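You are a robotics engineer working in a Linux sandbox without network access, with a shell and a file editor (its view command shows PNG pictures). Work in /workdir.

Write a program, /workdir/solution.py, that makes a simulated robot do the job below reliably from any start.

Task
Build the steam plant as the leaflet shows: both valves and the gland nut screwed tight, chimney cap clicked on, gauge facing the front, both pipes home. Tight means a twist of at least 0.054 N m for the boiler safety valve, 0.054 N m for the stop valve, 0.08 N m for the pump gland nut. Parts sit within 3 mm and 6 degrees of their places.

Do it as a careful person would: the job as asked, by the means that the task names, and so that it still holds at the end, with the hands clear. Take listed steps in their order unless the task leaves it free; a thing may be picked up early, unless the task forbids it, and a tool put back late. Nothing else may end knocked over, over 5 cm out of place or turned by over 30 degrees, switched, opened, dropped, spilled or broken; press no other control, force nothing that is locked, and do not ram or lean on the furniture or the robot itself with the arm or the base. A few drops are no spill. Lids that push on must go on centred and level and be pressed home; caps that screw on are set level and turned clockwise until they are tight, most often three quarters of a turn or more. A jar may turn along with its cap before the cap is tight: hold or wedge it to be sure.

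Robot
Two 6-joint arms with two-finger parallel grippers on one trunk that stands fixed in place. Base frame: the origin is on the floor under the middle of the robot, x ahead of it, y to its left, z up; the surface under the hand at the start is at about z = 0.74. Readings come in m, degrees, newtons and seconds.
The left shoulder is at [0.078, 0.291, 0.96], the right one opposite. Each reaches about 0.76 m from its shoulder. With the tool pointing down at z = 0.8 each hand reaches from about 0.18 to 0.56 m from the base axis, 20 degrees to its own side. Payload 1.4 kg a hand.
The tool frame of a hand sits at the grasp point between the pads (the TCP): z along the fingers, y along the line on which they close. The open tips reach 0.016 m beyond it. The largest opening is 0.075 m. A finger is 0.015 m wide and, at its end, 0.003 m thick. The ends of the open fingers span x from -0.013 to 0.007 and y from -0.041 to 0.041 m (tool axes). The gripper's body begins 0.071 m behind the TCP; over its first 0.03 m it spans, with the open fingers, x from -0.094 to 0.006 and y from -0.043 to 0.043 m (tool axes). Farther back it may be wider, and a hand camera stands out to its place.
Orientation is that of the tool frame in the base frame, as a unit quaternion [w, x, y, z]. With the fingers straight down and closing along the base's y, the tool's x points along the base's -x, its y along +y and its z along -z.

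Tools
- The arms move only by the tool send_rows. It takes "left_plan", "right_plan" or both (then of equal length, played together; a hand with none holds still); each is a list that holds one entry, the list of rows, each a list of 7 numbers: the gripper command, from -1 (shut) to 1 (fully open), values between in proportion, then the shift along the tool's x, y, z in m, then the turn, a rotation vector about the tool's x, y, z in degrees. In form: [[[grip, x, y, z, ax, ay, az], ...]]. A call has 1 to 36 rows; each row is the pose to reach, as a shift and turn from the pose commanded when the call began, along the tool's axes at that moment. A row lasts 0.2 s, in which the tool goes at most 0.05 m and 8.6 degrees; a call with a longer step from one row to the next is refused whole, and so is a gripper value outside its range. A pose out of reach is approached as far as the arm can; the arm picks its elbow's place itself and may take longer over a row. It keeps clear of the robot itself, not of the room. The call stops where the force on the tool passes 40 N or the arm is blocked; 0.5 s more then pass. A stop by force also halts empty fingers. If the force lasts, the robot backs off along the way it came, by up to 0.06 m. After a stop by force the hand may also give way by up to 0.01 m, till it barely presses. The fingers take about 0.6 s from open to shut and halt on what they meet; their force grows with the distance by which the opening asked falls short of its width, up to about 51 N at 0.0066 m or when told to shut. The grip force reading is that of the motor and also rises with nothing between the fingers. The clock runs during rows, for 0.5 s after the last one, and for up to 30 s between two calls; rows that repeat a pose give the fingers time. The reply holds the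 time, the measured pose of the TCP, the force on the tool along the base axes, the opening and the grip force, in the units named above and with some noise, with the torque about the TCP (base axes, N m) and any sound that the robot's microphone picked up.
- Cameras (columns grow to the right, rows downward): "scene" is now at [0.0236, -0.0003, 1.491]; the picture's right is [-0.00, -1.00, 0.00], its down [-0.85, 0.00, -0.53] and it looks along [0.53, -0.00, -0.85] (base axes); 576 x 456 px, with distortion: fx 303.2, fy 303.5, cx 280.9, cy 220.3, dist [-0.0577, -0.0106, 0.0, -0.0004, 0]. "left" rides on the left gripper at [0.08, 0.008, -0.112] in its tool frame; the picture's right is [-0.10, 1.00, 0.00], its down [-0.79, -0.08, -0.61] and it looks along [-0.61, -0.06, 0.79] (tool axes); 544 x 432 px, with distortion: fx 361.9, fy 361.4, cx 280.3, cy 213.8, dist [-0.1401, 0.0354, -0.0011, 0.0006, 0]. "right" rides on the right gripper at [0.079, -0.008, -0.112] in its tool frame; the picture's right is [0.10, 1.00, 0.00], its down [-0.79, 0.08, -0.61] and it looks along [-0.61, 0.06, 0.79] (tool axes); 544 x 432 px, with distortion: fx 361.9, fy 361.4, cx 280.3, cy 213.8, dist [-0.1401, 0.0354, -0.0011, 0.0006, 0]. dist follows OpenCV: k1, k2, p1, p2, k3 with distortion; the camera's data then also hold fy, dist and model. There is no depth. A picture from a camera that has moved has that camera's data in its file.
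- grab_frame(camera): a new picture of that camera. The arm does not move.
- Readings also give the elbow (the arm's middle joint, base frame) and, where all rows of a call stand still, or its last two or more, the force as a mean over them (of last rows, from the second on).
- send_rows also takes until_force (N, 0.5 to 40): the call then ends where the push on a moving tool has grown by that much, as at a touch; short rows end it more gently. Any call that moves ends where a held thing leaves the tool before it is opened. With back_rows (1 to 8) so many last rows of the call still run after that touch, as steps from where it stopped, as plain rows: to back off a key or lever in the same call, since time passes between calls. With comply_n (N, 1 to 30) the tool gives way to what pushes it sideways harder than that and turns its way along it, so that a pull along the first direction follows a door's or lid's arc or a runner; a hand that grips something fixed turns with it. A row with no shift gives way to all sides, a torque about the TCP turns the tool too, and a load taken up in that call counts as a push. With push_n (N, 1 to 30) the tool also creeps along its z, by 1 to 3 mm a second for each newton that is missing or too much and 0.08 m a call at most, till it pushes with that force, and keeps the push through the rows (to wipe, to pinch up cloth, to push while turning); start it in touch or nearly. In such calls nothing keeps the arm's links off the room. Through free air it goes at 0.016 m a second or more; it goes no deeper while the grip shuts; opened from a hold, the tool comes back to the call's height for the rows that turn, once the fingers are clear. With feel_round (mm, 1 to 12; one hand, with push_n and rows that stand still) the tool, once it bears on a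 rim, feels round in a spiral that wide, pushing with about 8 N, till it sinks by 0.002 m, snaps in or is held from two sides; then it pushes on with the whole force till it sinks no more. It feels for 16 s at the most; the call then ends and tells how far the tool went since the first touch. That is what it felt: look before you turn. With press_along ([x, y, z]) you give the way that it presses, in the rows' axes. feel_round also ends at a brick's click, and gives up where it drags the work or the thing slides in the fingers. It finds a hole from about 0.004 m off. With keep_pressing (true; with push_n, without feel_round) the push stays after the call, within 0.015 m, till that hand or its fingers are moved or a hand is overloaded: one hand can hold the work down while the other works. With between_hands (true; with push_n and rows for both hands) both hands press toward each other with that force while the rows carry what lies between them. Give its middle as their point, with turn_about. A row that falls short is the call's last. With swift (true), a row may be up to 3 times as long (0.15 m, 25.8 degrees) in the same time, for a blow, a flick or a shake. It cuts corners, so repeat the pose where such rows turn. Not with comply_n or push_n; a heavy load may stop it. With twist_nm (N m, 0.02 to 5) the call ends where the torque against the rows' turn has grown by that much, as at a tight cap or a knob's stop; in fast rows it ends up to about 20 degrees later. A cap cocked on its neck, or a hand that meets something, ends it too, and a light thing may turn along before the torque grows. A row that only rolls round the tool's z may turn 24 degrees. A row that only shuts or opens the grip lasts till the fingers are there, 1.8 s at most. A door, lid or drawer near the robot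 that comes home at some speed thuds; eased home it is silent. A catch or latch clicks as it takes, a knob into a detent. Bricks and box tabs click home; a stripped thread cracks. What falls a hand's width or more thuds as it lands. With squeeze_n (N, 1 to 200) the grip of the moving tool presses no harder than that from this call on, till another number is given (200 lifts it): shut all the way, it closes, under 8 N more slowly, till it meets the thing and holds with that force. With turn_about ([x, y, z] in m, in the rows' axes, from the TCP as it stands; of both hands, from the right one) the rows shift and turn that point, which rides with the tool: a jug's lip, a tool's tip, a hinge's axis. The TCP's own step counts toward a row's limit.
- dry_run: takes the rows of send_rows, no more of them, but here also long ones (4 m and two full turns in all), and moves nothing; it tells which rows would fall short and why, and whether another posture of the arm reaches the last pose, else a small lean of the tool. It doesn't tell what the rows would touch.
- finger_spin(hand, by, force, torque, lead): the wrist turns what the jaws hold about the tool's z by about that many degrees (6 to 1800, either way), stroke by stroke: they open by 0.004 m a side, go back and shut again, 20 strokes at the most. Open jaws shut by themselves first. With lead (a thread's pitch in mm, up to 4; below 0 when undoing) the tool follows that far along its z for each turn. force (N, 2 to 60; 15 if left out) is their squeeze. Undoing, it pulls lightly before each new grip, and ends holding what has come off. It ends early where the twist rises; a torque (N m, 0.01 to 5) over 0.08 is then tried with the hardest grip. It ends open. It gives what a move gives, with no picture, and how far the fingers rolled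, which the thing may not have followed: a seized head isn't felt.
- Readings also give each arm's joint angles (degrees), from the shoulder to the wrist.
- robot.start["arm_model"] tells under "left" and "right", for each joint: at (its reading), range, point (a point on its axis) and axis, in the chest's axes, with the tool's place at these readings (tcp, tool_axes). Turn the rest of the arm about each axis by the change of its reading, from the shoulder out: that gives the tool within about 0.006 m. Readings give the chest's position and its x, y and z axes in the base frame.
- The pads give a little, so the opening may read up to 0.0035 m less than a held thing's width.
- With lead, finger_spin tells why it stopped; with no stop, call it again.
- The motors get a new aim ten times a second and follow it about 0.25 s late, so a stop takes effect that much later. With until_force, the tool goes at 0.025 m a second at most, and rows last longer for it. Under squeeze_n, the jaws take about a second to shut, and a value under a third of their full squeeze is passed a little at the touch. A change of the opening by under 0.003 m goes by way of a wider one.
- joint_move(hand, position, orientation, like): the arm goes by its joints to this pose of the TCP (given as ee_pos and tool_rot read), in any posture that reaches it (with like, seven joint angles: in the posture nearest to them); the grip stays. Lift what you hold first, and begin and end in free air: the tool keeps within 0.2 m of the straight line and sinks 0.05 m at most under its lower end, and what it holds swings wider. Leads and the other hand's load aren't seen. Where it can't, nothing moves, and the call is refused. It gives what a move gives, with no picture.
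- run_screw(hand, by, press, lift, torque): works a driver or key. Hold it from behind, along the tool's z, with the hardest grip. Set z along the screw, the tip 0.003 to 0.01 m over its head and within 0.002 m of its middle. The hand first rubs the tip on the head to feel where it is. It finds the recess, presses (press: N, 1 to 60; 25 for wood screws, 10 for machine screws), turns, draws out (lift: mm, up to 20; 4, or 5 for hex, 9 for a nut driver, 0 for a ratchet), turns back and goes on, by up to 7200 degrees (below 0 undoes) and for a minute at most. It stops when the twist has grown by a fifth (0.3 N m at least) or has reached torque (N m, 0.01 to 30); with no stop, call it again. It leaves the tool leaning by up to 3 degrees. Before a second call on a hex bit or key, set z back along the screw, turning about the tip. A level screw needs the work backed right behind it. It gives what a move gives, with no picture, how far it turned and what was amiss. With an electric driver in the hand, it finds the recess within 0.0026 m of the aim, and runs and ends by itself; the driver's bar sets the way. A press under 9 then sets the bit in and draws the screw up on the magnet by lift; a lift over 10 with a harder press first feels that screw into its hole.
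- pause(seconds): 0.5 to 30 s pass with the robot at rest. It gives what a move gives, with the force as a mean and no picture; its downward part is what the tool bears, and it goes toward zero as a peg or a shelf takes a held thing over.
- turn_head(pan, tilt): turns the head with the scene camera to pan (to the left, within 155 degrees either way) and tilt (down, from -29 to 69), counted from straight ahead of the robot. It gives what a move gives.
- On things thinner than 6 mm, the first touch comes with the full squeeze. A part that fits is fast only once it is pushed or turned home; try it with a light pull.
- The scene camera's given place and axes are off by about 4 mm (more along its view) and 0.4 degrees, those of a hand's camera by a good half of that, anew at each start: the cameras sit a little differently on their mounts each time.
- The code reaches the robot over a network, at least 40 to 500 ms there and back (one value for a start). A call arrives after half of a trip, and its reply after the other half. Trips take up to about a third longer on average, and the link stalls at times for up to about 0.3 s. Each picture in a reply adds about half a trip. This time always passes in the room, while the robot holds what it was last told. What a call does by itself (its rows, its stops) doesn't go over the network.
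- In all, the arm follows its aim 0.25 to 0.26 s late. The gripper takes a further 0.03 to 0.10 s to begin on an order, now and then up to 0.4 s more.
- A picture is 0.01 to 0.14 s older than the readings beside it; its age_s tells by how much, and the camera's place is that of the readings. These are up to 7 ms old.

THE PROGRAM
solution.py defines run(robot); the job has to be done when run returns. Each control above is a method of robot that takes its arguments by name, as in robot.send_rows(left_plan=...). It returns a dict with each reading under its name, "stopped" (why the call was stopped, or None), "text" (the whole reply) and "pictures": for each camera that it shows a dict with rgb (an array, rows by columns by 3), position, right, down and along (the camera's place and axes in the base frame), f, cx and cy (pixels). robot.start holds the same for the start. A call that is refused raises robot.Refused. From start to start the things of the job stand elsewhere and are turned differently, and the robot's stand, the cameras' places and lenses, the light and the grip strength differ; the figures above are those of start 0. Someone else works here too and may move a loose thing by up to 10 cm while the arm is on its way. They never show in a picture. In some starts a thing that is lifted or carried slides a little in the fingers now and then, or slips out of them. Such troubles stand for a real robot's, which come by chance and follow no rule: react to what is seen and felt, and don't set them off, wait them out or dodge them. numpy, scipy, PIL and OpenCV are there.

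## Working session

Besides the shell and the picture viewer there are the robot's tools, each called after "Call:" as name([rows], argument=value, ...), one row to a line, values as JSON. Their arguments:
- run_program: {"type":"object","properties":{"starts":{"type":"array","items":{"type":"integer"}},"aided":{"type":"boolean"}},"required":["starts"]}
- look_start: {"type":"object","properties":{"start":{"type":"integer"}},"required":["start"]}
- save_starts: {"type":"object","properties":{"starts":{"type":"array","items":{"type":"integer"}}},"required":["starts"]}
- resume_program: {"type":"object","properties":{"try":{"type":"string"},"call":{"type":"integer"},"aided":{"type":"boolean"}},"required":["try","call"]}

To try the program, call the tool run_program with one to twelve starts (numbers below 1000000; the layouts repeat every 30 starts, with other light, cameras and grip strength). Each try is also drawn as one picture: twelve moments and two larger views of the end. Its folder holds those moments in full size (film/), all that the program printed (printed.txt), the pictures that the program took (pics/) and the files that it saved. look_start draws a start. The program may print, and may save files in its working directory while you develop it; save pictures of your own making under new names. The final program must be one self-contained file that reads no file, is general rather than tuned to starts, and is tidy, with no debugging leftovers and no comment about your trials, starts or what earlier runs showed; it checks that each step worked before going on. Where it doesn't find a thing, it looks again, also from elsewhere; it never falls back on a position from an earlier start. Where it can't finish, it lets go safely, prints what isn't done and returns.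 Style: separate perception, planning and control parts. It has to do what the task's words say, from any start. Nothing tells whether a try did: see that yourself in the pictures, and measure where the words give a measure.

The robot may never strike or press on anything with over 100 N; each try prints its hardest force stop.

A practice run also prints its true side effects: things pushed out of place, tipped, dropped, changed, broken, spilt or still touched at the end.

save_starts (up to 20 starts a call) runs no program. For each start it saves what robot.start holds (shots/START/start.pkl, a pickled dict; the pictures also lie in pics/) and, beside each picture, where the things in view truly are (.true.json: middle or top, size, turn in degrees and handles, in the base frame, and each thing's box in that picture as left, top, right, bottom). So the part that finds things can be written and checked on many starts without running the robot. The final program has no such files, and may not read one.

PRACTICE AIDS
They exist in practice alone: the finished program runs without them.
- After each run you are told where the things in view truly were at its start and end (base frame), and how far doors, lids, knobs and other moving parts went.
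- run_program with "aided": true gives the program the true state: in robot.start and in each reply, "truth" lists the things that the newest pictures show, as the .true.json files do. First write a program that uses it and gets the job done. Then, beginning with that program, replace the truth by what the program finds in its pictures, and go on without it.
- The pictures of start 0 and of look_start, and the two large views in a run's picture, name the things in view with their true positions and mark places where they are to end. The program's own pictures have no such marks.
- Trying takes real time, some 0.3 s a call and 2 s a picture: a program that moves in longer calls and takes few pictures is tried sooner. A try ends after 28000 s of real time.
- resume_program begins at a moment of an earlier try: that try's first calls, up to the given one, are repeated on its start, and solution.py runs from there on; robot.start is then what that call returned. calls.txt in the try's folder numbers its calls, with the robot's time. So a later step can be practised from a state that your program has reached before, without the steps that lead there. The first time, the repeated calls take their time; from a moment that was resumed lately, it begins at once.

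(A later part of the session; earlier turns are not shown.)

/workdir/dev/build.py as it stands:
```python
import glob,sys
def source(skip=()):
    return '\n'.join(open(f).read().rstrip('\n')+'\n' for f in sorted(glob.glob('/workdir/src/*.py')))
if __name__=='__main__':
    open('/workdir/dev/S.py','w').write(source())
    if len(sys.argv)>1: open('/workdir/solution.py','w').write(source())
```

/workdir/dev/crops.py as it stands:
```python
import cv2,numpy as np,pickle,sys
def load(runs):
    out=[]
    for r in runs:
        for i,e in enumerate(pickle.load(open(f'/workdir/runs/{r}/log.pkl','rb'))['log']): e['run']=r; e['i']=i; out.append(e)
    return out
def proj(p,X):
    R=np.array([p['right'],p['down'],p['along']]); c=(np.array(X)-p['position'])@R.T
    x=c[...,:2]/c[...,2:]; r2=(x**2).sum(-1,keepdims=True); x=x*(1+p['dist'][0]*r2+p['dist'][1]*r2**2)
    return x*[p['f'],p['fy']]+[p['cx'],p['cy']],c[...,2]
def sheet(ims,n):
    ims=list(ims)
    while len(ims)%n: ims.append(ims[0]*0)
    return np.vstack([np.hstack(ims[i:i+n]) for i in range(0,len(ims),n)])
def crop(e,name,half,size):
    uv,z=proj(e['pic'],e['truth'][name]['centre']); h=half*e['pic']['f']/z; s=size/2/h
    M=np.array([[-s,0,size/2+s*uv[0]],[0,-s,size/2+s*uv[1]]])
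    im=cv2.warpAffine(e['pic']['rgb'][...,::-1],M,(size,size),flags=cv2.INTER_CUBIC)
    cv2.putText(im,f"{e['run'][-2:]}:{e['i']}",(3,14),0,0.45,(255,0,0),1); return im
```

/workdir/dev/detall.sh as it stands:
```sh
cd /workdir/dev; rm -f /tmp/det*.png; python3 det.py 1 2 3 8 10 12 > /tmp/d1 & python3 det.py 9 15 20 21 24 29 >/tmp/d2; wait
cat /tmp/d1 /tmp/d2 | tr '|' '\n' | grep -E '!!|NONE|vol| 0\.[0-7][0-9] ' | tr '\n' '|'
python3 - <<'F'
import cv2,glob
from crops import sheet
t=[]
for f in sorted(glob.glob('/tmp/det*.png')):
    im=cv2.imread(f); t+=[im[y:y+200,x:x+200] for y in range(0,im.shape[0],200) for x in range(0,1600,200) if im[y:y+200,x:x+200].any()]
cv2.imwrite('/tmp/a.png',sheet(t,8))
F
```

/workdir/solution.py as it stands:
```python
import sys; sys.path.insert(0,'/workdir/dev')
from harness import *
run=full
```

```bash
cd /workdir && cat src/44_skills.py
```

```text
# =============================================================================
# Control: picking, placing and fastening
# =============================================================================

STIR_ROWS, STIR_RADIUS, STIR_SWING, STIR_FORCE = 20, 1.5 * MM, 3.5 * DEG, 2.5
SLIDE_FORCE, SLIDE_STEP, LONG_ENTRY = 1.2, 8 * MM, 15 * MM
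STROKE_TURNS = np.arange(96, -97, -8) * DEG
SCREW_GAP, GAP_DOUBT, THREAD_LEAD = 0.8 * MM, 0.6 * MM, MM / (2 * np.pi)
SAFE_SLIP, OVERTURN = 5 * MM, 500 * DEG
RUNNING_SQUEEZE, TIGHT_SQUEEZE, IDLE_TWIST = 14, 28, 0.05


def stand_off(space, hand, near, cloud):
    """The pose from which a pose near a grasp is best approached, and to which the hand draws back."""
    options = [shift(z=up) @ near @ shift(z=-back)
               for up, back in ((0, 0.06), (0.03, 0.03), (0.06, 0), (0, 0.03), (0.03, 0), (0, 0.01))]

    def worth(option):
        angles = hand.model.solve(option)
        return sum(min(spare, 0) for spare in (
            space.room(straight(near, option), cloud).min() - 10 * MM, space.forearm_gap(hand.model, angles) - 10 * MM,
            stand_gap(hand.model, option) - STAND_GAP, hand.model.leeway(angles) - DEG))

    return max(options, key=worth)


def stirred(poses, point, radius, swing):
    """The poses with a circling and a swinging about the upright through a point laid over them."""
    rows = np.arange(len(poses))
    fade = np.minimum(rows[::-1] / 3, 1)
    circle = radius * fade * np.exp(2j * np.pi * rows / 9)
    yaws = swing * fade * np.sin(np.pi * rows / 2)
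    return np.array([shift(step.real, step.imag) @ turn(UP, yaw, carry(tool, point)) @ tool
                     for step, yaw, tool in zip(circle, yaws, poses)])


class Transfer:
    """Carries out one leg of a part's route."""

    def __init__(self, watcher, kind, leg):
        self.watcher, self.pilot, self.scene = watcher, watcher.pilot, watcher.scene
        self.kind, self.leg, self.hand, self.station = kind, leg, leg.hand, leg.station
        self.body = self.scene.parts[kind.name]
        self.entry = self.station.entry
        self.rim = kind.rim if self.station.final else self.entry
        self.thread, self.shy = np.array([kind.thread, kind.shy]) * MM * self.station.final
        self.observer, self.is_at, self.is_in, self.has_touched = None, None, False, False
        self.attempted = self.body.world @ leg.pick

    def run(self):
        captive = self.scene.is_captive(self.body)
        if captive:
            self.resume()
        else:
            if not self.hand.load:
                self.pick()
            self.bring()
        self.has_touched = self.station.final
        self.insert() if self.entry else self.press(1.0)
        self.is_in = True
        if self.thread:
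            self.screw(captive)
        if self.shy:
            self.hand.move(self.goal(self.shy))
            self.hand.settle(self.goal(self.shy), MM, self.foot)
        if self.station.final:
            self.scene.fastened.add(self.kind.name)
        self.release()
        if self.station.final:
            self.confirm()

    def abandon(self, lost):
        """Takes the hand out after a mishap: up with its load, or else open and back."""
        hand = self.hand
        if hand.load and not (lost or self.is_in):
            rise = self.rim + HOVER - self.offset[2]
            if rise > 3 * MM and np.hypot(*self.offset[:2]) < 30 * MM:
                hand.head_for(shift(z=rise) @ hand.pose)
        elif hand.load or self.is_at:
            self.release()

    # Where things are

    def respin(self, place, like):
        return spun_like(place, like) if self.kind.symmetry == ROUND else place

    @property
    def target(self):
        place = self.station.place
        return self.scene.seat_like(self.kind, place) if self.station.final else place

    def goal(self, height=0.0):
        """The tool's pose that holds the part at a height over its station."""
        return shift(z=height) @ self.target @ inverse(self.body.local)

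    def swung(self, angle, height):
        """The tool's pose in the planned grasp, swung about the part's axis."""
        return shift(z=height) @ self.target @ turn(UP, angle) @ self.leg.put

    @property
    def foot(self):
        return self.body.local[:3, 3]

    @property
    def offset(self):
        """How high the part is over its station, and how far aside where it enters."""
        miss = (self.body.world - self.target)[:3]
        return miss[:, 3] + max(self.entry - miss[2, 3], 0) * miss[:, 2] * [1, 1, 0]

    def is_sunk(self):
        depth, aside = self.entry - self.offset[2], np.hypot(*self.offset[:2])
        return ((4 * MM if self.entry > LONG_ENTRY else 2.2 * MM) < depth < self.entry + 3 * MM
                and aside < np.interp(depth, (7 * MM, 14 * MM), (4.5 * MM, 8 * MM)))

    def is_tighter(self, tool, planned, opening):
        """Whether the hand has markedly less room in a pose than in the one that was planned."""
        model, space = self.hand.model, Space(self.scene, [self.body])
        now, before = crowding(space, model, np.array([tool, planned]), gripper_cloud(model, opening))
        return now > before + 1.5 and differ(tool, planned, 2 * MM, 2 * DEG)

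    def measure(self, slack, earlier=()):
        """Finds out how the part lies in the jaws; deep in a well, only where the hand is."""
        self.hand.check_hold()
        if self.station.final and self.kind.well and self.offset[2] < self.kind.well * MM / 2:
            return [self.watcher.look(self.hand)]
        base = self.scene.base_of(self.kind) if self.station.final else None
        views = self.watcher.measure(self.hand, self.observer, base, slack if self.observer else slack / 2, earlier)
        self.body.local = self.respin(self.body.local, inverse(self.leg.put))
        if self.body.quality < 0.35 and not self.is_sunk():
            raise Unseen(f"the {self.body.name} is not seen in the hand")
        if not self.is_in and differ(self.leg.put, inverse(self.body.local), 6 * MM, 10 * DEG):
            self.attempted = None
            raise Trouble(f"the {self.body.name} has shifted in the jaws")
        return views

    # The steps

    def take_hold(self, grip, planned):
        """Closes the jaws on the part, which was planned to be at a pose, looking at it on the way."""
        hand, body = self.hand, self.body
        opening = open_for(self.leg.width, self.leg.origin.play)

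        def grasp(back=0.0):
            return self.respin(body.local, planned) @ grip @ shift(z=-back)

        def sight():
            self.watcher.sight(hand, body)
            if differ(planned @ grip, grasp(), 9 * MM, 8 * DEG) or self.is_tighter(grasp(), planned @ grip, opening):
                self.attempted = None
                raise Trouble(f"the {body.name} lies otherwise than planned")

        start = stand_off(self.pilot.space(), hand, grasp(BACK_OFF), gripper_cloud(hand.model, opening))
        self.pilot.make_room(hand, np.array([start, grasp(), shift(z=self.leg.origin.lift) @ grasp()]))
        self.pilot.go(hand, hand.model.solve(start), opening)
        sight()
        hand.move(grasp(BACK_OFF), 0.7)
        sight()
        self.is_at = self.leg.origin
        del self.watcher.sights[body.name]
        hand.move(grasp(BACK_OFF - 10 * MM))
        hand.settle(grasp(BACK_OFF - 10 * MM), 2.5 * MM)
        hand.move(grasp(7 * MM))
        hand.move(grasp())
        hand.settle(grasp(), 1.2 * MM)
        held = inverse(hand.pose) @ body.local
        hand.grip(0)
        if not hand.holds(self.leg.width):
            raise Lost(f"the jaws missed the {body.name}")
        body.local, body.parent = self.respin(held, inverse(self.leg.put)), hand.frame
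        hand.load, hand.load_width, hand.lead_samples = body, self.leg.width, 0

    def pick(self):
        """Takes the part and lifts it: out of a holder or seat along its own axis."""
        way = self.body.local[:3, 2] if self.leg.origin.lift > LIFT and self.body.local[2, 2] > 0.85 else UP
        self.take_hold(self.leg.pick, self.body.local)
        self.scene.fastened.discard(self.kind.name)
        lifted = shift(*(way * self.leg.origin.lift)) @ self.hand.pose
        self.hand.head_for(lifted)
        if (lifted - self.hand.pose)[2, 3] > 5 * MM:
            self.hand.head_for(lifted)

    def resume(self):
        """Takes hold of a part that has caught on its seat, to go on fastening it."""
        self.attempted = self.station.place @ self.leg.put
        self.take_hold(self.leg.put, self.target)
        self.is_at, self.is_in = self.station, True
        self.post_observer()
        self.measure(2)

    def post(self, observer, eyes=()):
        """Brings a hand to where it sees the part go in; with eyes, from another side than theirs."""
        hand, hover = self.hand, self.goal(self.rim + HOVER)
        tools = [hover, self.goal(), self.goal() @ shift(z=-0.09), self.goal(0.06) @ shift(z=-BACK_OFF)]
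        if self.thread:
            tools += [self.swung(angle, 0) for angle in self.stroke_range()[::3]]
        path = hand.model.solve(np.array(tools))
        marks = carry(shift(z=self.rim + 3 * MM) @ self.target, thinned(self.kind.shape.skin, 8 * MM))
        hiding = self.scene.bodies([self.body]) + arm_bodies(hand.model, path[0], hand.opening)
        if eyes:
            return self.pilot.post(observer, marks, hiding, eyes=eyes)
        return self.pilot.post(observer, marks, hiding, path, eyes=[carry(hover, hand.model.mount[:3, 3])],
                               along=hover[:3, 1])

    def post_observer(self):
        """Has the other hand watch, or else keep out of the way."""
        other = self.pilot.rig.other(self.hand)
        self.observer = other if self.post(other) else None
        if not self.observer:
            self.pilot.park(other)

    def check_base(self, views):
        """Looks closer at the part that this one goes onto, if the pictures do not bear it out."""
        base = self.scene.base_of(self.kind)
        outlines = [Outline(view, base, self.scene.bodies()) for view in views]
        if base in self.scene.seated and sum(map(len, outlines)) > 40 and edge_support(outlines) < LEAST_SIGHT:
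            if not self.watcher.confirm(KINDS[base.name], views):
                self.attempted = None
                raise Trouble(f"the {base.name} has left its seat")
            self.post_observer()
            self.measure(1)

    def triangulate(self, views):
        """Measures with the observer's picture from a second side, if the hand's own does not show the foot."""
        foot, observer = self.body.world[:3, 3], self.observer
        if observer and len(views) > 1 and not views[0].contains(views[0].project(foot)):
            if self.post(observer, [views[1].world[:3, 3]]):
                second = self.watcher.look(observer)
                self.post_observer()
                self.measure(1, [second] * second.is_placed)

    def bring(self):
        """Carries the part to above its station, with the other hand watching."""
        self.attempted = self.station.place @ self.leg.put
        self.body.local = self.respin(self.body.local, inverse(self.leg.put))
        self.post_observer()
        self.hand.check_hold()
        if self.pilot.go(self.hand, self.hand.model.solve(self.goal(self.rim + HOVER))) or not self.observer:
            self.post_observer()
        self.is_at = self.station
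        views = self.measure(2)
        if self.station.final:
            self.check_base(views)
        if self.entry:
            self.triangulate(views)
        if self.is_tighter(self.goal(), self.swung(0, 0), open_for(self.leg.width, self.station.play)):
            self.attempted = None
            raise Trouble(f"the {self.body.name} is held otherwise than planned")

    def touch_down(self):
        hand, entry = self.hand, self.entry
        if self.offset[2] < entry + 2 * MM:
            hand.head_for(shift(z=entry + 6 * MM - self.offset[2]) @ hand.pose)
        if self.offset[2] > self.rim + 9 * MM > entry + 9 * MM:
            hand.move(self.goal(self.rim + 3 * MM))
        hand.move(self.goal(entry + 7 * MM))
        hand.move(self.goal(entry + 3 * MM))
        hand.settle(self.goal(entry + 2.5 * MM), 1.5 * MM, self.foot, tries=2)
        hand.bear(np.array([self.goal(entry - 1.5 * MM)] * 3), np.ones(3), self.foot)

    def stir(self, centre):
        """Rubs the part about on the rim of its station, so that it may find its way in."""
        poses = [shift(*centre) @ self.goal(min(self.offset[2], self.entry))] * STIR_ROWS
        self.hand.bear(stirred(poses, self.foot, STIR_RADIUS, STIR_SWING),
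                       np.minimum(np.arange(STIR_ROWS) / 8, 1) * STIR_FORCE, self.foot, 0.5 * (self.entry > LONG_ENTRY))

    def slide(self):
        """Lowers the part through a long bore, a step at a time. Returns whether it followed."""
        while self.offset[2] > LONG_ENTRY:
            top = self.offset[2]
            poses = [self.goal(height) for height in np.linspace(top - 2 * MM, top - SLIDE_STEP, 5)]
            self.hand.bear(stirred(poses, self.foot, MM, 0), np.full(5, SLIDE_FORCE / 2), self.foot, 1.0)
            if self.offset[2] > top - 0.4 * SLIDE_STEP:
                return False
        return True

    def press(self, force):
        """Slides the part down, presses it onto its station and eases off."""
        gentle, clicks = min(force, SLIDE_FORCE), self.pilot.rig.clicks
        heights = np.linspace(self.offset[2], self.shy, int(abs(self.offset[2] - self.shy) / (3 * MM)) + 3)
        poses = np.array([self.goal(height) for height in np.r_[heights, np.full(7, self.shy)]])
        forces = np.r_[np.full(len(heights), gentle), np.linspace(gentle, force, 5), force, force]
        with contextlib.suppress(Blocked):
            self.hand.bear(stirred(poses, self.foot, MM, 1.5 * DEG) if self.entry else poses, forces, self.foot,
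                           0.4 * (self.entry > LONG_ENTRY))
            if force > gentle:
                self.hand.bear(poses[-2:], [force / 2, gentle], self.foot)
        if self.kind.clicks and self.station.final and self.pilot.rig.clicks > clicks:
            self.scene.fastened.add(self.kind.name)

    def insert(self):
        """Works the part down into its station: till it clicks, is home, or rests on its thread."""
        kind, seating = self.kind, self.station.final and not self.shy
        force, centre, allowed = kind.press if seating else SLIDE_FORCE, np.zeros(3), 1.3 * MM
        for attempt in range(9):
            if not self.is_sunk():
                if attempt % 3 == 0 or np.hypot(*self.offset[:2]) > 4.5 * MM:
                    self.touch_down()
                    centre = np.zeros(3)
                self.stir(centre)
            pressing = self.is_sunk() and not self.thread and self.slide()
            if pressing:
                self.press(force)
                if seating and kind.clicks and (self.scene.is_fast(kind) or force > 2 * kind.press):
                    return
                force += 0.4 * kind.press * (seating and kind.clicks)
            self.measure(0.4 if self.is_sunk() else 1)
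            is_down = self.offset[2] < self.thread + self.shy + allowed and np.hypot(*self.offset[:2]) < 2.5 * MM
            if is_down and not (seating and kind.clicks):
                return
            allowed = min(allowed + 0.4 * MM * pressing, SEAT_SHIFT)
            centre = np.clip(centre - 0.7 * self.offset * [1, 1, 0], -4 * MM, 4 * MM)
        raise Trouble(f"the {self.body.name} does not go in")

    def stroke_range(self):
        """The turns about the part's axis, highest first, through which the hand can swing freely."""
        model, middle = self.hand.model, len(STROKE_TURNS) // 2
        tools = np.array([self.swung(angle, 0) for angle in STROKE_TURNS])
        room = self.pilot.space().room(tools, gripper_cloud(model, open_for(self.leg.width)))
        angles = model.solve(tools)
        free = (model.leeway(angles) > 4 * DEG) & (model.elbow_leeway(angles) > 0.7 * STEADY_ELBOW) & (room > 2 * MM)
        free |= (STROKE_TURNS <= 0) & (STROKE_TURNS > -self.station.stroke)
        runs = np.cumsum(~free)
        return STROKE_TURNS[free & (runs == runs[middle])]

    def regrip(self, swing, start, gap, squeeze, look):
        """Opens the jaws, swings them back to the start of a stroke and shuts them on the part again."""
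        hand = self.hand
        hand.relax()
        hand.grip(open_for(self.leg.width))
        angles = np.linspace(swing, start, int(abs(start - swing) / ROW_TURN) + 2)
        tools = np.array([self.swung(angle, gap) for angle in angles])
        hand.follow(hand.solve(tools), 1.0)
        if look:
            self.watcher.look(hand)
        if hand.settle(tools[-1], 1.2 * MM, tries=5) > 4 * MM:
            raise Trouble(f"the jaws do not get back to the {self.body.name}")
        hand.grip(0, squeeze)
        self.body.local = self.respin(inverse(hand.pose) @ shift(z=gap) @ self.target, inverse(self.leg.put))

    def stroke(self, length, gap, force):
        """Turns the part clockwise and follows it down its thread, by gap at the most."""
        axis = self.body.world[:3, 3]
        poses = [shift(z=-min(angle * THREAD_LEAD, gap)) @ turn(UP, -angle, axis) @ self.hand.pose
                 for angle in np.linspace(0, length, int(length / ROW_TURN) + 2)[1:]]
        self.hand.bear(np.array(poses), np.full(len(poses), force), self.foot)

    def screw(self, resumed):
        """Runs the part down in long strokes, then turns on in short ones till the jaws slip on it."""
        turns, short = self.stroke_range(), 2 * SAFE_SLIP / self.leg.width
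        start, swing, needed = 0.0, None, IDLE_TWIST + 1.3 * self.kind.twist
        self.hand.grip(0, RUNNING_SQUEEZE)
        for attempt in range(3):
            gap, doubt = (min(self.offset[2], self.thread), GAP_DOUBT) if resumed else (self.thread, 0)
            twists = [0, 0, 0]
            while gap + doubt > -OVERTURN * THREAD_LEAD and np.median(twists[-3:]) < needed:
                length = np.clip((gap - doubt) / THREAD_LEAD, short, turns[0] - turns[-1])
                squeeze = RUNNING_SQUEEZE if length > short else TIGHT_SQUEEZE + 8 * attempt
                if swing is not None:
                    last, start = start, np.clip(length / 2, turns[-1] + length, turns[0])
                    self.regrip(swing, start, max(gap, 0), squeeze, abs(start - last) > 10 * DEG)
                length = min(length, start - turns[-1])
                self.stroke(length, max(gap, 0), 1.5 * (swing is None))
                twists.append(self.hand.twist * (squeeze > RUNNING_SQUEEZE))
                gap, swing = gap - length * THREAD_LEAD, start - length
            self.hand.relax()
            self.measure(2)
            if self.offset[2] < SCREW_GAP and (np.median(twists[-3:]) > needed or attempt == 2):
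                return
            resumed = True
        raise Trouble(f"the {self.body.name} does not screw down")

    def release(self):
        """Lets go and draws back: along the fingers, but straight up out of a well."""
        hand, body, play = self.hand, self.body, self.is_at.play if self.is_at else JAW_PLAY
        with contextlib.suppress(Trouble):
            hand.relax()
        self.scene.detach(body)
        if self.is_in and self.station.final and self.kind.is_fastener:
            body.local = shift(z=np.clip(self.offset[2], 0, self.thread)) @ self.target
        hand.load, opening = None, open_for(self.leg.width, play)
        hand.grip(opening)
        if hand.opening < opening - 0.8 * MM:
            hand.grip(hand.opening - MM)
        back, up = hand.pose @ shift(z=-BACK_OFF), shift(z=BACK_OFF) @ hand.pose
        hand.head_for(up if play < JAW_PLAY or hand.reaches(up) > hand.reaches(back) else back)
        self.is_at = None
        hand.head_for(stand_off(Space(self.scene, [body]), hand, hand.pose, gripper_cloud(hand.model, opening)), 0.7)

    def confirm(self):
        watcher, kind = self.watcher, self.kind
        if not watcher.confirm(kind, [watcher.look(eye) for eye in (self.hand, self.observer) if eye]):
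            raise (Trouble if self.body.quality > LEAST_SIGHT else Lost)(f"the {kind.name} is not on its seat")
```

```bash
cd /workdir && cat src/42_pilot.py src/36_sight.py
```

```text
# =============================================================================
# Control: moving about and looking
# =============================================================================

# Poses of the left tool (x, y, z, heading, pitch); the right one mirrors them.
PARK = (0.22, 0.5, 1.02, 50, 10)
SURVEY = [(0.25, 0.36, 0.98, 15, -5), (0.24, 0.12, 0.97, -45, -5), (0.30, 0.20, 1.0, -20, 12),
          (0.44, 0.14, 0.98, -30, 22), (0.40, 0.17, 0.97, 50, 12), (0.46, 0.38, 1.0, 10, 22),
          (0.37, 0.50, 0.97, -65, 10)]
SURVEY_CHANGES = [(0, 0, 0, 0, 0), (0, 0.04, 0.02, -10, 6), (0.01, -0.04, 0, 10, 8)]
WORK_AREA = (0.2, -0.62), (0.86, 0.7)
SEARCH_ORDER = ("boiler", "firebox", "tank", "pump", "wide pipe", "narrow pipe", "lid", "chimney", "ram",
                "gauge", "burner", "strainer", "cap", "gland nut", "stop valve", "safety valve")
LEAST_SIGHT, FAIR_SIGHT = 0.42, 0.66
WIDE_WAYS, NARROW_WAYS = ((1, 0), (0.55, 0), (1, 60)), ((0.55, 200), (0.28, 400))
HOLD_SHIFT, HOLD_TURN = np.array([1.5, 0.8, 1.5]) * MM, np.array([1.5, 3, 2]) * DEG
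PADS = np.array([0, 0, 8]) * MM
SEAT_SHIFT, SEAT_TURN = 2.3 * MM, 4 * DEG


def posture(hand, spot):
    x, y, z, yaw, pitch = spot
    sign = 1 if hand.side == "left" else -1
    return hand.model.solve(pose(tool_rotation(sign * yaw * DEG, pitch * DEG), (x, sign * y, z)))


def is_same(one, other):
    return one.name == other.name and np.linalg.norm(one.middle - other.middle) < 15 * MM


def mishaps(kind):
    """How a part may stand beside its seat: tilted, up on its pins, or swung about one of them."""
    sides = [sign * axis for axis in (X_AXIS, Y_AXIS) for sign in (1, -1)]
    places = [shift(z=3 * MM) @ turn(side, 8 * DEG) for side in sides]
    places += [shift(*(6 * MM * side + min(kind.entry, 8) * MM * UP)) for side in sides]
    if kind.symmetry != ROUND:
        places += [turn(UP, yaw * DEG, share * kind.shape.high[1] * Y_AXIS)
                   for yaw in (10, -10, 20, -20, 30, -30) for share in (0, 0.85, -0.85)]
    return places


class Pilot:
    """Takes the arms from place to place, clear of the scene and of each other."""

    def __init__(self, rig, scene):
        self.rig, self.scene = rig, scene

    def carried(self, hand):
        return [body for body in self.scene.parts.values() if hand.frame in body.chain()]

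    def space(self):
        return Space(self.scene, [body for hand in self.rig.hands for body in self.carried(hand)])

    def clouds(self, hand, opening):
        """Points on the gripper, at its widest, and on its load; and points between its fingers."""
        widest = max(hand.opening, opening or 0)
        loads = [carry(inverse(hand.pose) @ body.world, thinned(body.shape.skin, 5 * MM))
                 for body in self.carried(hand)]
        return np.vstack([gripper_cloud(hand.model, widest), *loads]), swept_fingers(0, widest)

    def drive(self, hand, path, pace, opening, space):
        """Travels a path. The jaws move on the way, unless they would sweep near something."""
        is_late = opening is not None and abs(opening - hand.opening) > 2 * MM and space.measure(
            hand.model.tool(path[:len(path) // 2 + 1:2]), swept_fingers(hand.opening, opening))[0].min() < 5 * MM
        hand.travel(path, pace, None if is_late else opening)
        if is_late:
            hand.grip(opening)

    def try_go(self, hand, goal, opening=None, ways=WIDE_WAYS):
        other, space = self.rig.other(hand), self.space()
        if arm_gap(hand.model, goal, other.model, other.angles) < ARM_GAP / 2:
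            return False
        for berth, detours in ways:
            path = plan_path(space, hand.model, hand.angles, goal, self.clouds(hand, opening),
                             other.model, other.angles, LOADED_CRUISE if hand.load else CRUISE, berth, detours)
            if path is not None:
                with contextlib.suppress(Blocked):
                    self.drive(hand, path, np.sqrt(berth) * (0.7 if hand.load else 1.0), opening, space)
                    return True
                break
        return False

    def go(self, hand, goal, opening=None):
        """Gets to a posture, if need be by a narrow way. Returns whether the other arm had to be parked."""
        if self.try_go(hand, goal, opening):
            return False
        other = self.rig.other(hand)
        self.try_go(other, posture(other, PARK))
        if not self.try_go(hand, goal, opening, WIDE_WAYS + NARROW_WAYS):
            raise Trouble(f"no clear path for the {hand.side} arm")
        return True

    def make_room(self, hand, tools):
        """Parks the other arm if it is near any of the poses that a hand is about to take."""
        other = self.rig.other(hand)
        if arm_gap(hand.model, hand.model.solve(tools), other.model, other.angles).min() < 1.5 * ARM_GAP:
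            self.park(other)

    def park(self, hand):
        self.go(hand, posture(hand, PARK))

    def post(self, hand, marks, hiding, other_path=(), **wishes):
        """Brings a hand to where its camera shows the marks. Returns whether it got there."""
        other = self.rig.other(hand)
        goal = plan_view(self.space(), hand, marks, hiding, other.model, [other.angles, *other_path], **wishes)
        return goal is not None and self.try_go(hand, goal, WIDEST)


class Watcher:
    """Takes the pictures that keep the scene true."""

    def __init__(self, pilot):
        self.pilot, self.rig, self.scene = pilot, pilot.rig, pilot.scene
        self.doubted, self.sights, self.surveys = [], {}, 0

    def look(self, hand, loose=None):
        """A picture from a hand, placed by what it shows. If that fails, a second one is taken."""
        for is_last in False, True:
            view = hand.look()
            if self.scene.register(view) or loose and self.scene.register(view, loose):
                hand.anchor(view)
            if view.is_placed or is_last:
                return view
            self.rig.call("pause", seconds=1)

    def survey(self):
        """Pictures of the whole table, from both hands and the head; each time from a little elsewhere."""
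        views, change = [], np.array(SURVEY_CHANGES[self.surveys % len(SURVEY_CHANGES)])
        self.surveys += 1
        for hand in self.rig.hands:
            for spot in SURVEY:
                goal = posture(hand, spot + change)
                if hand.model.leeway(goal) > 0 and self.pilot.try_go(hand, goal, 0):
                    views.append(self.look(hand))
            self.pilot.park(hand)
        for pan in (20, -20):
            views.append(self.rig.overview(pan, 50))
            self.scene.register(views[-1])
        return views

    def find_parts(self, names, views, area=WORK_AREA):
        for name in names:
            self.scene.parts.pop(name, None)
        finder = Finder(self.scene, views, *area)
        phantoms = [one for one, other in itertools.combinations(self.doubted, 2)
                    if one.name in names and is_same(one, other)]
        for body in [*self.scene.parts.values(), *phantoms]:
            finder.exclude(body)
        for name in sorted(names, key=SEARCH_ORDER.index):
            body = finder.find(KINDS[name])
            if body:
                self.scene.note(body)
                self.sights[name] = list(views)
                finder.exclude(body)

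    def take_stock(self):
        """Surveys the table, and searches for the loose parts that are not surely where they were."""
        views, parts = self.survey(), self.scene.parts
        loose = [body for body in parts.values() if body.parent is None and not self.scene.near_seat(body)]
        judge = loose and Judge(self.scene, views)
        rated = by_quality(judge.best_of(KINDS[body.name], [body.local]) for body in loose)
        for body in rated:
            self.scene.note(body)
            self.sights[body.name] = views
        unsure = {body.name: body for body in rated if body.quality < SURE_QUALITY}
        self.find_parts([name for name in KINDS if name in unsure or name not in parts], views)
        for name, body in unsure.items():
            self.scene.note(by_quality([body, parts.get(name)])[0])

    def refit(self, body, views):
        """Fits a part that stands on the plant to pictures, and rates it."""
        body.loosen_about(body.local[:3, 3], information(2.5 * MM, 4 * DEG))
        outlines, _ = fit([(view, body) for view in views], [body],
                          [other for other in self.scene.bodies() if other.name != body.name])
        body.quality = edge_support(outlines.values())
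        return body

    def refind(self, body, views):
        """A copy of a resting part, fitted to pictures."""
        if not self.scene.near_seat(body):
            return Judge(self.scene, views).follow(body)
        return self.refit(Body(body.name, body.shape, body.local), views)

    def sight(self, hand, body):
        """Refits a resting part to a new picture, and to earlier ones if they agree. A poor fit is doubted once."""
        view = self.look(hand, body)
        earlier = [other for other in self.sights.pop(body.name, []) if other.is_placed and view.is_placed]
        earlier = earlier and best_views(earlier, body, neighbours(body, self.scene.bodies()), 2)
        found = self.refind(body, [view, *earlier])
        if earlier and found.quality < SURE_QUALITY:
            alone = self.refind(body, [view])
            if alone.quality > found.quality + 0.12:
                found, earlier = alone, []
        body.local, body.quality = found.local, found.quality
        is_new = not self.scene.near_seat(body) and not any(is_same(body, other) for other in self.doubted)
        if body.quality < (FAIR_SIGHT if is_new else LEAST_SIGHT):
            self.doubted.append(copy.copy(body))
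            raise Lost(f"the {body.name} is not where it was")
        self.sights[body.name] = [view, *earlier]

    def find_in_hand(self, body, views, slack):
        """Fits a held part to pictures; unless it looks right, tries how it may have slid, swung or spun."""
        expected, down = body.local, -views[0].tool.world[2, :3] * [1, 0, 1]
        places = [shift(*(drop * MM * down)) @ turn(Y_AXIS, swing * DEG, PADS) @ expected
                  for drop in (0, 4, 8, 12, 17) for swing in (0, 12, -12, 25, -25)]
        if KINDS[body.name].symmetry != ROUND:
            places += [expected @ turn(UP, spin * DEG) for spin in (13, -13)]
            places += [turn(X_AXIS, roll * DEG, PADS) @ expected for roll in (7, -7, 14, -14)]
        trials = []
        for place in places:
            body.local, scale = place, 2 if trials else slack
            body.loosen_about(np.zeros(3), information(scale * HOLD_SHIFT, scale * HOLD_TURN))
            outlines, _ = fit([(view, body) for view in views], [body], self.scene.bodies(), (6, 4, 2, 1))
            support, count = edge_support(outlines.values()), sum(map(len, outlines.values()))
            trials.append(((support - 0.4) * count + (0 if trials else 10 + 0.06 * count / slack),
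                           body.local, body.prior, body.info))
            if len(trials) == 1 and support > 0.55 + 0.08 * slack:
                break
        _, body.local, body.prior, body.info = max(trials, key=lambda trial: trial[0])

    def measure(self, hand, observer, base=None, slack=1.0, earlier=()):
        """Fits the hand's load, the hand and the part's base to pictures from the hands."""
        body, views = hand.load, [*(self.look(eye) for eye in (hand, observer) if eye), *earlier]
        body.parent = views[0].tool
        self.find_in_hand(body, views, slack)
        free = [body, *views]
        if base in self.scene.seated:
            free.append(base.loosen(information(0.5 * MM, 0.5 * DEG), KINDS[base.name].seat_pose))
        pairs = [(view, body) for view in views] + [p for view in views for p in self.scene.landmarks(view)]
        outlines, _ = fit(pairs, free, self.scene.bodies(), (1.5, 1, 0.7))
        hand.anchor(views[0])
        body.parent = hand.frame
        body.quality = edge_support(outlines[view, body] for view in views)
        return views

    def shows_seated(self, kind, views):
        """Whether pictures show a part on its seat. It is left at the pose that they show."""
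        body = self.scene.parts[kind.name]
        seat = self.scene.seat_like(kind, body.world)

        def better(best, places, by):
            rival = by_quality(self.refit(Body(kind.name, kind.shape, place), views) for place in places)[0]
            return rival if best is None or rival.quality > best.quality + by else best

        best = better(better(None, [seat], 0), [body.world], 0.03)
        if best.quality < LEAST_QUALITY and not kind.well:
            best = better(best, [seat @ mishap for mishap in mishaps(kind)], 0.12)
            best = better(best, [best.local], 0.02)
        self.scene.detach(body)
        body.local, body.quality = best.local, best.quality
        miss = twist_between(self.scene.seat_like(kind, body.world), body.world)
        return (body.quality > LEAST_SIGHT and np.linalg.norm(miss[:3]) < SEAT_SHIFT
                and np.linalg.norm(miss[3:]) < SEAT_TURN)

    def close_ups(self, kind):
        """Pictures of a part's seat from two sides."""
        marks = carry(self.scene.seat_of(kind), thinned(kind.shape.skin, 8 * MM))
        marks = marks[marks[:, 2] > marks[:, 2].max() - 15 * MM] if kind.well else marks
        hiding, views = self.scene.bodies([self.scene.parts.get(kind.name)]), []
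        for hand in [hand for hand in self.rig.hands * 2 if not hand.load]:
            if len(views) < 2 and self.pilot.post(hand, marks, hiding + self.rig.other(hand).bodies(),
                                                  eyes=[view.world[:3, 3] for view in views],
                                                  slope=(70 if kind.well else 35) * DEG):
                views.append(self.look(hand))
        return views

    def confirm(self, kind, views):
        """Notes a part as seated if these pictures, or else close-ups, show it so."""
        views = [view for view in views if view.is_placed]
        if views and self.shows_seated(kind, views) or self.shows_seated(kind, views + self.close_ups(kind)):
            self.scene.attach(kind)
        return self.scene.is_seated(kind)

    def review(self, skipped=()):
        """Checks that the parts which can be seen are still on their seats."""
        self.rig.has_knocked = False
        kinds = [kind for kind in KINDS.values() if self.scene.is_seated(kind)]
        views = [view for kind in kinds if kind.name in ("boiler", "pump") for view in self.close_ups(kind)]
        for kind in kinds:
            if kind.name not in (*ENCLOSED, *skipped) and self.scene.board in self.scene.base_of(kind).chain():
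                self.confirm(kind, views)

    def look_around(self, body):
        """Pictures of the table around where a part was, from the head and from both hands, kept high over it."""
        spot, around = body.middle, np.arange(12) * np.pi / 6
        marks = np.c_[spot[:2] + 0.1 * np.c_[np.cos(around), np.sin(around)], np.full(12, BOARD_TOP + 0.02)]
        views = []
        for hand in sorted(self.rig.hands, key=lambda hand: -hand.model.base[1, 3] * spot[1])[::-1]:
            for slope in 75 * DEG, 45 * DEG:
                eyes = [view.world[:3, 3] for view in views]
                if self.pilot.post(hand, marks, self.scene.seated, eyes=eyes, slope=slope,
                                   headroom=2 * body.shape.radius):
                    views.append(self.look(hand))
            self.pilot.park(hand)
        views.append(self.rig.overview(heading(spot) / DEG, 50))
        self.scene.register(views[-1])
        return views

    def find_again(self, kind):
        """Looks for a part around where it last was, then on its seat, then all over the table."""
        name, parts, boiler = kind.name, self.scene.parts, KINDS["boiler"]
        last, views, found, is_home = parts.get(name), [], [], False

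        def search(area):
            self.find_parts([name], views, area)
            return by_quality(found + [parts.pop(name, None)])

        if last:
            views = self.look_around(last)
            if self.scene.is_seated(boiler) and np.linalg.norm((last.middle - parts["boiler"].middle)[:2]) < 0.08:
                views += self.close_ups(boiler)
            found = search((last.middle[:2] - 0.16, last.middle[:2] + 0.16))
        if last and self.scene.near_seat(last) and not (found and found[0].quality > 0.8):
            parts[name] = last
            is_home = self.shows_seated(kind, self.close_ups(kind))
            if is_home or last.quality > LEAST_QUALITY:
                last.quality += COLOUR_CREDIT
                found = by_quality(found + [last])
        if not found or found[0].quality < SURE_QUALITY:
            if found:
                parts[name] = found[0]
            views += self.survey()
            found = search(WORK_AREA)
        if not found:
            self.doubted = []
            raise Lost(f"the {name} is nowhere to be seen")
        self.scene.note(found[0])
        if found[0] is last and is_home and self.scene.is_fast(kind):
            self.scene.attach(kind)

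# =============================================================================
# Planning: where to look from
# =============================================================================

LINK = Shape(20 * MM, 20 * MM).rod(WHITE, 42, -40, 300).done()
SIGHT = unit([0, -0.14, 1])
GAZES = np.array([tool_rotation(*np.array(angles) * DEG) for angles in itertools.product(
    range(-60, 61, 15), range(-20, 71, 10), range(-90, 91, 30))])
DISTANCES = (0.19, 0.22, 0.26, 0.31, 0.38, 0.46)


def gripper_bodies(tool, opening):
    bodies = [Body("palm", PALM, np.eye(4), tool)]
    for side in (1, -1):
        place = shift(y=side * opening / 2)
        bodies += [Body("finger", FINGERS[side], place, tool),
                   Body("slider", SLIDERS[side], place, tool)]
    return bodies


def arm_bodies(model, angles, opening):
    """The gripper, its camera and the long links."""
    tool, places, _ = model.chain(angles)
    links = [Body("link", LINK, pose(basis(b - a), a)) for a, b in zip(places[1:3], places[2:4])]
    return gripper_bodies(Frame(tool), opening) + links + [Body("camera", CAMERA, tool @ model.mount)]


def viewpoints(model, target):
    """Motor angles and camera poses from which a hand's camera looks at a point."""
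    rots = rotation(UP * heading(target - model.base[:3, 3])) @ GAZES
    tools = np.tile(np.eye(4), (len(DISTANCES), len(rots), 1, 1))
    tools[..., :3, :3] = rots
    tools[..., :3, 3] = [target - rots @ carry(model.mount, SIGHT * distance) for distance in DISTANCES]
    tools = tools.reshape(-1, 4, 4)
    return model.solve(tools), tools


def plan_view(space, hand, marks, hiding, other_model, other_path, eyes=(), slope=30 * DEG, along=None, headroom=0.0):
    """Motor angles for a hand to see the marks from, or None. It keeps the headroom over the floor.

    It looks across the other eyes' sight, and in part along a direction if one is given."""
    model, target = hand.model, marks.mean(0)
    angles, tools = viewpoints(model, target)
    sights = (tools @ model.mount)[:, :3, 3] - target
    cost = (0.5 * posture_cost(model, angles, tools) + 12 * np.linalg.norm(sights, axis=1)
            + ((np.arcsin(unit(sights)[:, 2]) - slope) / (25 * DEG)) ** 2
            + 0.3 * abs(angles - hand.angles).max(1))
    for eye in eyes:
        cost += 0.6 / (np.sin(angle_between(sights, eye - target)) ** 2 + 0.02)
    if along is not None:
        cost += 2 * (1 - abs(unit(sights) @ along) / 0.55).clip(0)
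    order = np.argsort(cost)[:np.isfinite(cost).sum()]
    for other_angles in other_path:
        order = order[arm_gap(model, angles[order], other_model, other_angles) > ARM_GAP + 10 * MM]
    order = order[space.forearm_gap(model, angles[order]) > 15 * MM][:900]
    margins, heights = space.measure(tools[order], solid_cloud(model, WIDEST))
    order = order[np.minimum(margins, heights - headroom) > 11 * MM]
    best, least = None, np.inf
    for i in order[:60]:
        if cost[i] < least:
            camera = Camera(hand.optics, tools[i] @ model.mount)
            seen = camera.sees(marks, hiding + gripper_bodies(Frame(tools[i]), WIDEST)).mean()
            if seen > 0.2 and cost[i] + 6 * (1 - seen) < least:
                best, least = angles[i], cost[i] + 6 * (1 - seen)
    return best
```

```bash
cd /workdir && python3 dev/build.py && (time bash dev/detall.sh) 2>&1 | tail -30
```

```text
1 vol 3.8 | strainer 0.93 0.7s !!e4.2 t91/90 y0 |2 vol 3.9 |3 vol 3.4 |8 vol 3.6 | ram 0.86 0.9s !!e2.5 t82/85 y0 | gauge 1.00 1.2s !!e2.1 t82/71 y0 |10 vol 4.2 |12 vol 4.2 |9 vol 3.8 |15 vol 3.8 |20 vol 3.5 |21 vol 3.5 | tank 0.79 3.6s !!e4.8 t1/0 y-0 | strainer 0.86 0.9s !!e4.8 t89/90 y0 | safety valve 0.89 0.9s !!e2.3 t12/0 y0|24 vol 4.2 |29 vol 4.3 |
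real	1m56.116s
user	3m42.137s
sys	0m0.911s
```

```bash
cd /workdir && cat src/40_hand.py
```

```text
# =============================================================================
# Control: one arm
# =============================================================================

ROW_SHIFT, ROW_TURN, MOST_ROWS = 45 * MM, 8 * DEG, 36
STIFFNESS = np.array([80.0, 80, 80, 10, 10, 10])
FRICTION = np.array([0.17, 0.45, 0.3, 0.23, 0.23, 0.23]) * DEG
NIMBLENESS = np.array([0.1, 0.01, 0.5, 1, 1, 0])
THINNEST = 3.4 * MM
POSE_SCATTER = np.diag(np.r_[np.full(3, 0.6 * MM), np.full(3, 0.15 * DEG)] ** 2)


class Trouble(Exception):
    """A step did not go as planned."""


class Blocked(Trouble):
    """An arm did not get where it was sent."""


class Lost(Trouble):
    """A part is not where it was thought to be."""


class Dropped(Lost):
    """A part has fallen from the jaws."""


class Unseen(Trouble):
    """The pictures do not show how a part lies in the jaws."""


def differ(one, other, distance, angle):
    twist = twist_between(one, other)
    return np.linalg.norm(twist[:3]) > distance or np.linalg.norm(twist[3:]) > angle


def straight(start, goal, step=5 * MM):
    """Poses along a straight line, without the first."""
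    twist = twist_between(start, goal)
    count = int(max(np.linalg.norm(twist[:3]) / step, np.linalg.norm(twist[3:]) / (4 * DEG))) + 1
    return np.array([start @ twist_to_pose(twist * (i + 1) / count) for i in range(count)])


class Hand:
    """Moves one arm and keeps track of its aim, its true pose and its load."""

    def __init__(self, rig, side):
        self.rig, self.side = rig, side
        self.model = ArmModel(side, rig.robot.start)
        self.optics = rig.robot.start["pictures"][side]
        self.frame = Frame(np.eye(4))
        self.correction = np.eye(4)
        self.load, self.load_width = None, 0.0
        self.asked, self.astray = WIDEST, False
        self.read(rig.robot.start)
        self.aim, self.lead, self.lead_samples = self.angles, np.zeros(6), 0

    def read(self, reply):
        self.angles, self.readings = self.model.read_angles(reply), reply[self.side + "_joint angles"]
        self.opening, self.twist = reply[self.side + "_finger_gap"], reply[self.side + "_torque"][2]
        self.frame.local = self.correction @ self.model.tool(self.angles)

    @property
    def pose(self):
        return self.frame.local

    def solve(self, poses):
        return self.model.solve(inverse(self.correction) @ poses)

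    def anchor(self, view):
        """Takes the tool's pose from a picture that its camera has just taken."""
        self.frame.local = view.tool.world
        self.correction = self.pose @ inverse(self.model.tool(self.angles))

    def bodies(self):
        return arm_bodies(self.model, self.angles, self.opening)

    def send(self, aims, opening=None, **options):
        """Plays motor angles as rows, with further rows between those that lie too far apart."""
        self.asked = self.asked if opening is None else float(np.clip(opening, 0, WIDEST))
        aims = np.vstack([self.aim, aims])
        counts = np.int32(self.row_shares(aims) / 1.05) + 1
        aims = np.vstack([np.linspace(a, b, count + 1)[1:] for a, b, count in zip(aims, aims[1:], counts)])
        for first in range(0, len(aims), MOST_ROWS):
            batch = aims[first:first + MOST_ROWS]
            origin = forward(self.model.base, self.aim)[0]
            rows = [[2 * self.asked / WIDEST - 1,
                     *(twist_between(origin, tool) / [1, 1, 1, DEG, DEG, DEG]).tolist()]
                    for tool in forward(self.model.base, batch)[0]]
            reply = self.rig.call("send_rows", **{self.side + "_plan": [rows]}, **options)
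            self.aim = batch[-1]
            stop = reply["stopped"] or "leant on" in reply["text"] and "it leant on something"
            self.rig.has_knocked |= bool(stop)
            if stop or "out of reach" in reply["text"]:
                self.reset_aim()
            self.check_hold("left the tool" in reply["text"])
            if stop or abs(self.aim - batch[-1]).max() > 3 * DEG:
                raise Blocked(f"the {self.side} arm fell short: {stop or 'out of reach'}")

    def check_hold(self, has_left=False):
        if self.is_laden and (has_left or self.is_empty):
            body, self.load, self.lead = self.load, None, np.zeros(6)
            body.local, body.parent = body.world, None
            raise Dropped(f"the {body.name} has left the jaws")

    def lags(self, distance, angle):
        return differ(*self.model.tool(np.array([self.aim - self.lead, self.angles])), distance, angle)

    def reset_aim(self):
        """Aims the arm at where it is: rows count from the last aim, which a stop leaves unknown."""
        self.aim, self.astray = self.angles, True
        tool = forward(self.model.base, self.aim)[0]
        with contextlib.suppress(Trouble):
            self.rig.call("joint_move", hand=self.side, position=tool[:3, 3].tolist(), like=self.readings,
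                          orientation=np.roll(Rotation.from_matrix(tool[:3, :3]).as_quat(), 1).tolist())
            self.astray = False

    def row_shares(self, path):
        """What share of the longest row each step of a path takes."""
        tools = forward(self.model.base, path)[0]
        shifts = np.linalg.norm(np.diff(tools[:, :3, 3], axis=0), axis=1)
        turns = np.arccos(np.clip(((tools[1:, :3, :3] * tools[:-1, :3, :3]).sum((1, 2)) - 1) / 2, -1, 1))
        return np.maximum(shifts / ROW_SHIFT, turns / ROW_TURN)

    def paced(self, path, pace):
        """Rows along a path of motor angles, eased in and out, at a share of the top speed."""
        fine = fine_path(np.vstack([self.aim, path]), 2 * DEG)
        cost = np.r_[0, np.cumsum(self.row_shares(fine) + 1e-9)] / pace
        speeds = np.ones(int(cost[-1] + 2))
        speeds[[0, -1]] = 0.5
        marks = np.cumsum(speeds) * cost[-1] / speeds.sum()
        return np.transpose([np.interp(marks, cost, joint) for joint in fine.T])

    def follow(self, path, pace, opening=None):
        """Goes along motor angles through free air, aiming ahead by what load and friction hold back."""
        path = np.vstack([self.angles, path])
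        drag = FRICTION * np.tanh((path[-1] - path[max(len(path) - 5, 0)]) / (0.3 * DEG))
        aims = np.clip(path[1:] + self.lead + drag, self.model.low - [0, 0, 6 * DEG, 0, 0, 0], self.model.high - DEG)
        self.send(self.paced(aims, pace), opening)
        if not self.is_laden and self.lags(5.5 * MM, 2 * DEG):
            self.send([self.aim] * 2)
        if self.lags(*np.array([7 * MM, 3 * DEG]) * (5 if self.load else 1)):
            self.reset_aim()
        elif self.is_laden:
            self.lead_samples = min(self.lead_samples + 1, 4)
            self.lead = self.lead + (self.aim - self.angles - drag - self.lead) / self.lead_samples

    def travel(self, path, pace=1.0, opening=None):
        if self.astray:
            self.reset_aim()
        self.correction, self.lead_samples = np.eye(4), 0
        self.follow(path, pace, opening)

    def reaches(self, goal):
        return self.model.leeway(self.solve(goal)) > -DEG

    def head_for(self, goal, pace=0.4):
        """Goes straight toward a pose, as far as the arm can."""
        path = self.solve(straight(self.pose, goal))
        leeways = self.model.leeway(path)
        self.follow(path[np.cumsum(leeways < min(leeways[0], 0) - 6 * DEG) == 0], pace)

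    def move(self, goal, pace=0.4):
        if not self.reaches(goal):
            raise Trouble(f"the {self.side} arm does not reach")
        self.head_for(goal, pace)

    def settle(self, goal, within, point=(0, 0, 0), tries=4):
        """Nudges the joints of least friction till a point that rides with the tool is near its goal.

        Returns how far off it stays."""
        gain, last = 1.0, np.zeros(3)
        for attempt in range(tries + 1):
            miss = carry(goal, point) - carry(self.pose, point)
            if np.linalg.norm(miss * [1, 1, 0.7]) < within or attempt == tries:
                return np.linalg.norm(miss)
            gain, last = gain * (0.7 if miss @ last < 0 else 1), miss
            levers = self.levers(point)
            step = NIMBLENESS * (levers @ np.linalg.solve(levers.T * NIMBLENESS @ levers + 1e-4 * np.eye(3), miss))
            strain = (self.aim - self.angles - self.lead).clip(-FRICTION, FRICTION)
            slack = (np.sign(step) * FRICTION - strain) * np.tanh(abs(step) / (0.1 * DEG))
            self.send([self.aim + gain * (step.clip(-1.5 * DEG, 1.5 * DEG) + 0.8 * slack)] * 2)

    def bear(self, poses, forces, point, in_line=0.0):
        """Goes through poses, one a row, with a point of the tool bearing down.

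        The share in_line of the force comes from aiming straight lower, so that a part sinks without drift."""
        levers = self.levers(point) @ -UP
        give = levers @ (levers / STIFFNESS)
        lowered = np.array([shift(z=-in_line * give * force) @ tool for tool, force in zip(poses, forces)])
        self.send(self.solve(lowered) + self.lead + (1 - in_line) * np.outer(forces, levers / STIFFNESS))

    def relax(self):
        """Takes all force off the tool."""
        self.lead, self.lead_samples = np.zeros(6), 0
        self.send(self.paced([self.angles], 0.5))

    def grip(self, opening, squeeze=200):
        self.send([self.aim], opening, squeeze_n=squeeze)

    @property
    def is_empty(self):
        return self.opening < THINNEST

    @property
    def is_laden(self):
        return self.load is not None and self.asked == 0

    def holds(self, width):
        return not self.is_empty and -5 * MM < self.opening - width < 2.5 * MM

    def levers(self, point):
        """How a point that rides with the tool moves as each joint turns."""
        tool, places, axes = forward(self.model.base, self.angles)
        return cross(axes, carry(tool, point) - places[:-1])

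    def look(self):
        """A picture from the hand's camera, placed by the readings."""
        picture = self.rig.call("grab_frame", camera=self.side)["pictures"][self.side]
        self.angles = backward(self.model.base, camera_pose(picture) @ inverse(self.model.mount))
        self.frame.local = self.correction @ self.model.tool(self.angles)
        return self.view_of(picture)

    def view_of(self, picture):
        place, jacobian, spread = self.model.expect(lambda error: self.model.camera(self.angles, error))
        view = View(picture, place).loosen(np.linalg.inv(spread + POSE_SCATTER))
        view.learn = lambda *outcome: self.model.learn(jacobian, *outcome)
        view.tool = Frame(inverse(self.model.camera_mount()), view)
        view.screens = gripper_bodies(view.tool, self.opening) + self.rig.other(self).bodies()
        return view

    def find_mount(self):
        """Measures how the camera sits on the gripper, from the outline of the open fingers."""
        tool = Frame(np.eye(4))
        mount, jacobian, before = self.model.expect(self.model.camera_mount)
        view = View(self.optics, mount, tool).loosen(np.linalg.inv(before))
        bodies = gripper_bodies(tool, self.opening)
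        pairs = [(view, body) for body in bodies if body.name == "finger"]
        _, (after,) = fit(pairs, [view], bodies, (8, 5, 3, 2, 1, 0.7))
        self.model.learn(jacobian, before, twist_between(mount, view.local), after)


class Rig:
    """The link to the robot."""

    def __init__(self, robot):
        self.robot = robot
        self.hands = [Hand(self, side) for side in ("left", "right")]
        self.clicks, self.has_knocked = 0, False

    def other(self, hand):
        return self.hands[hand is self.hands[0]]

    def call(self, name, **arguments):
        try:
            reply = getattr(self.robot, name)(**arguments)
        except self.robot.Refused as refusal:
            raise Trouble(f"{name} was refused: {refusal}") from refusal
        if "left_ee_pos" in reply:
            self.clicks += any(sound in reply["text"].partition("heard:")[2] for sound in ("snap", "click"))
            for hand in self.hands:
                hand.read(reply)
        return reply

    def overview(self, pan, tilt):
        """A picture from the head camera."""
        self.call("turn_head", pan=pan, tilt=tilt)
        picture = self.call("grab_frame", camera="scene")["pictures"]["scene"]
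        view = View(picture, camera_pose(picture)).loosen(information(5 * MM, 0.5 * DEG))
        view.screens = [body for hand in self.hands for body in hand.bodies()]
        return view
```

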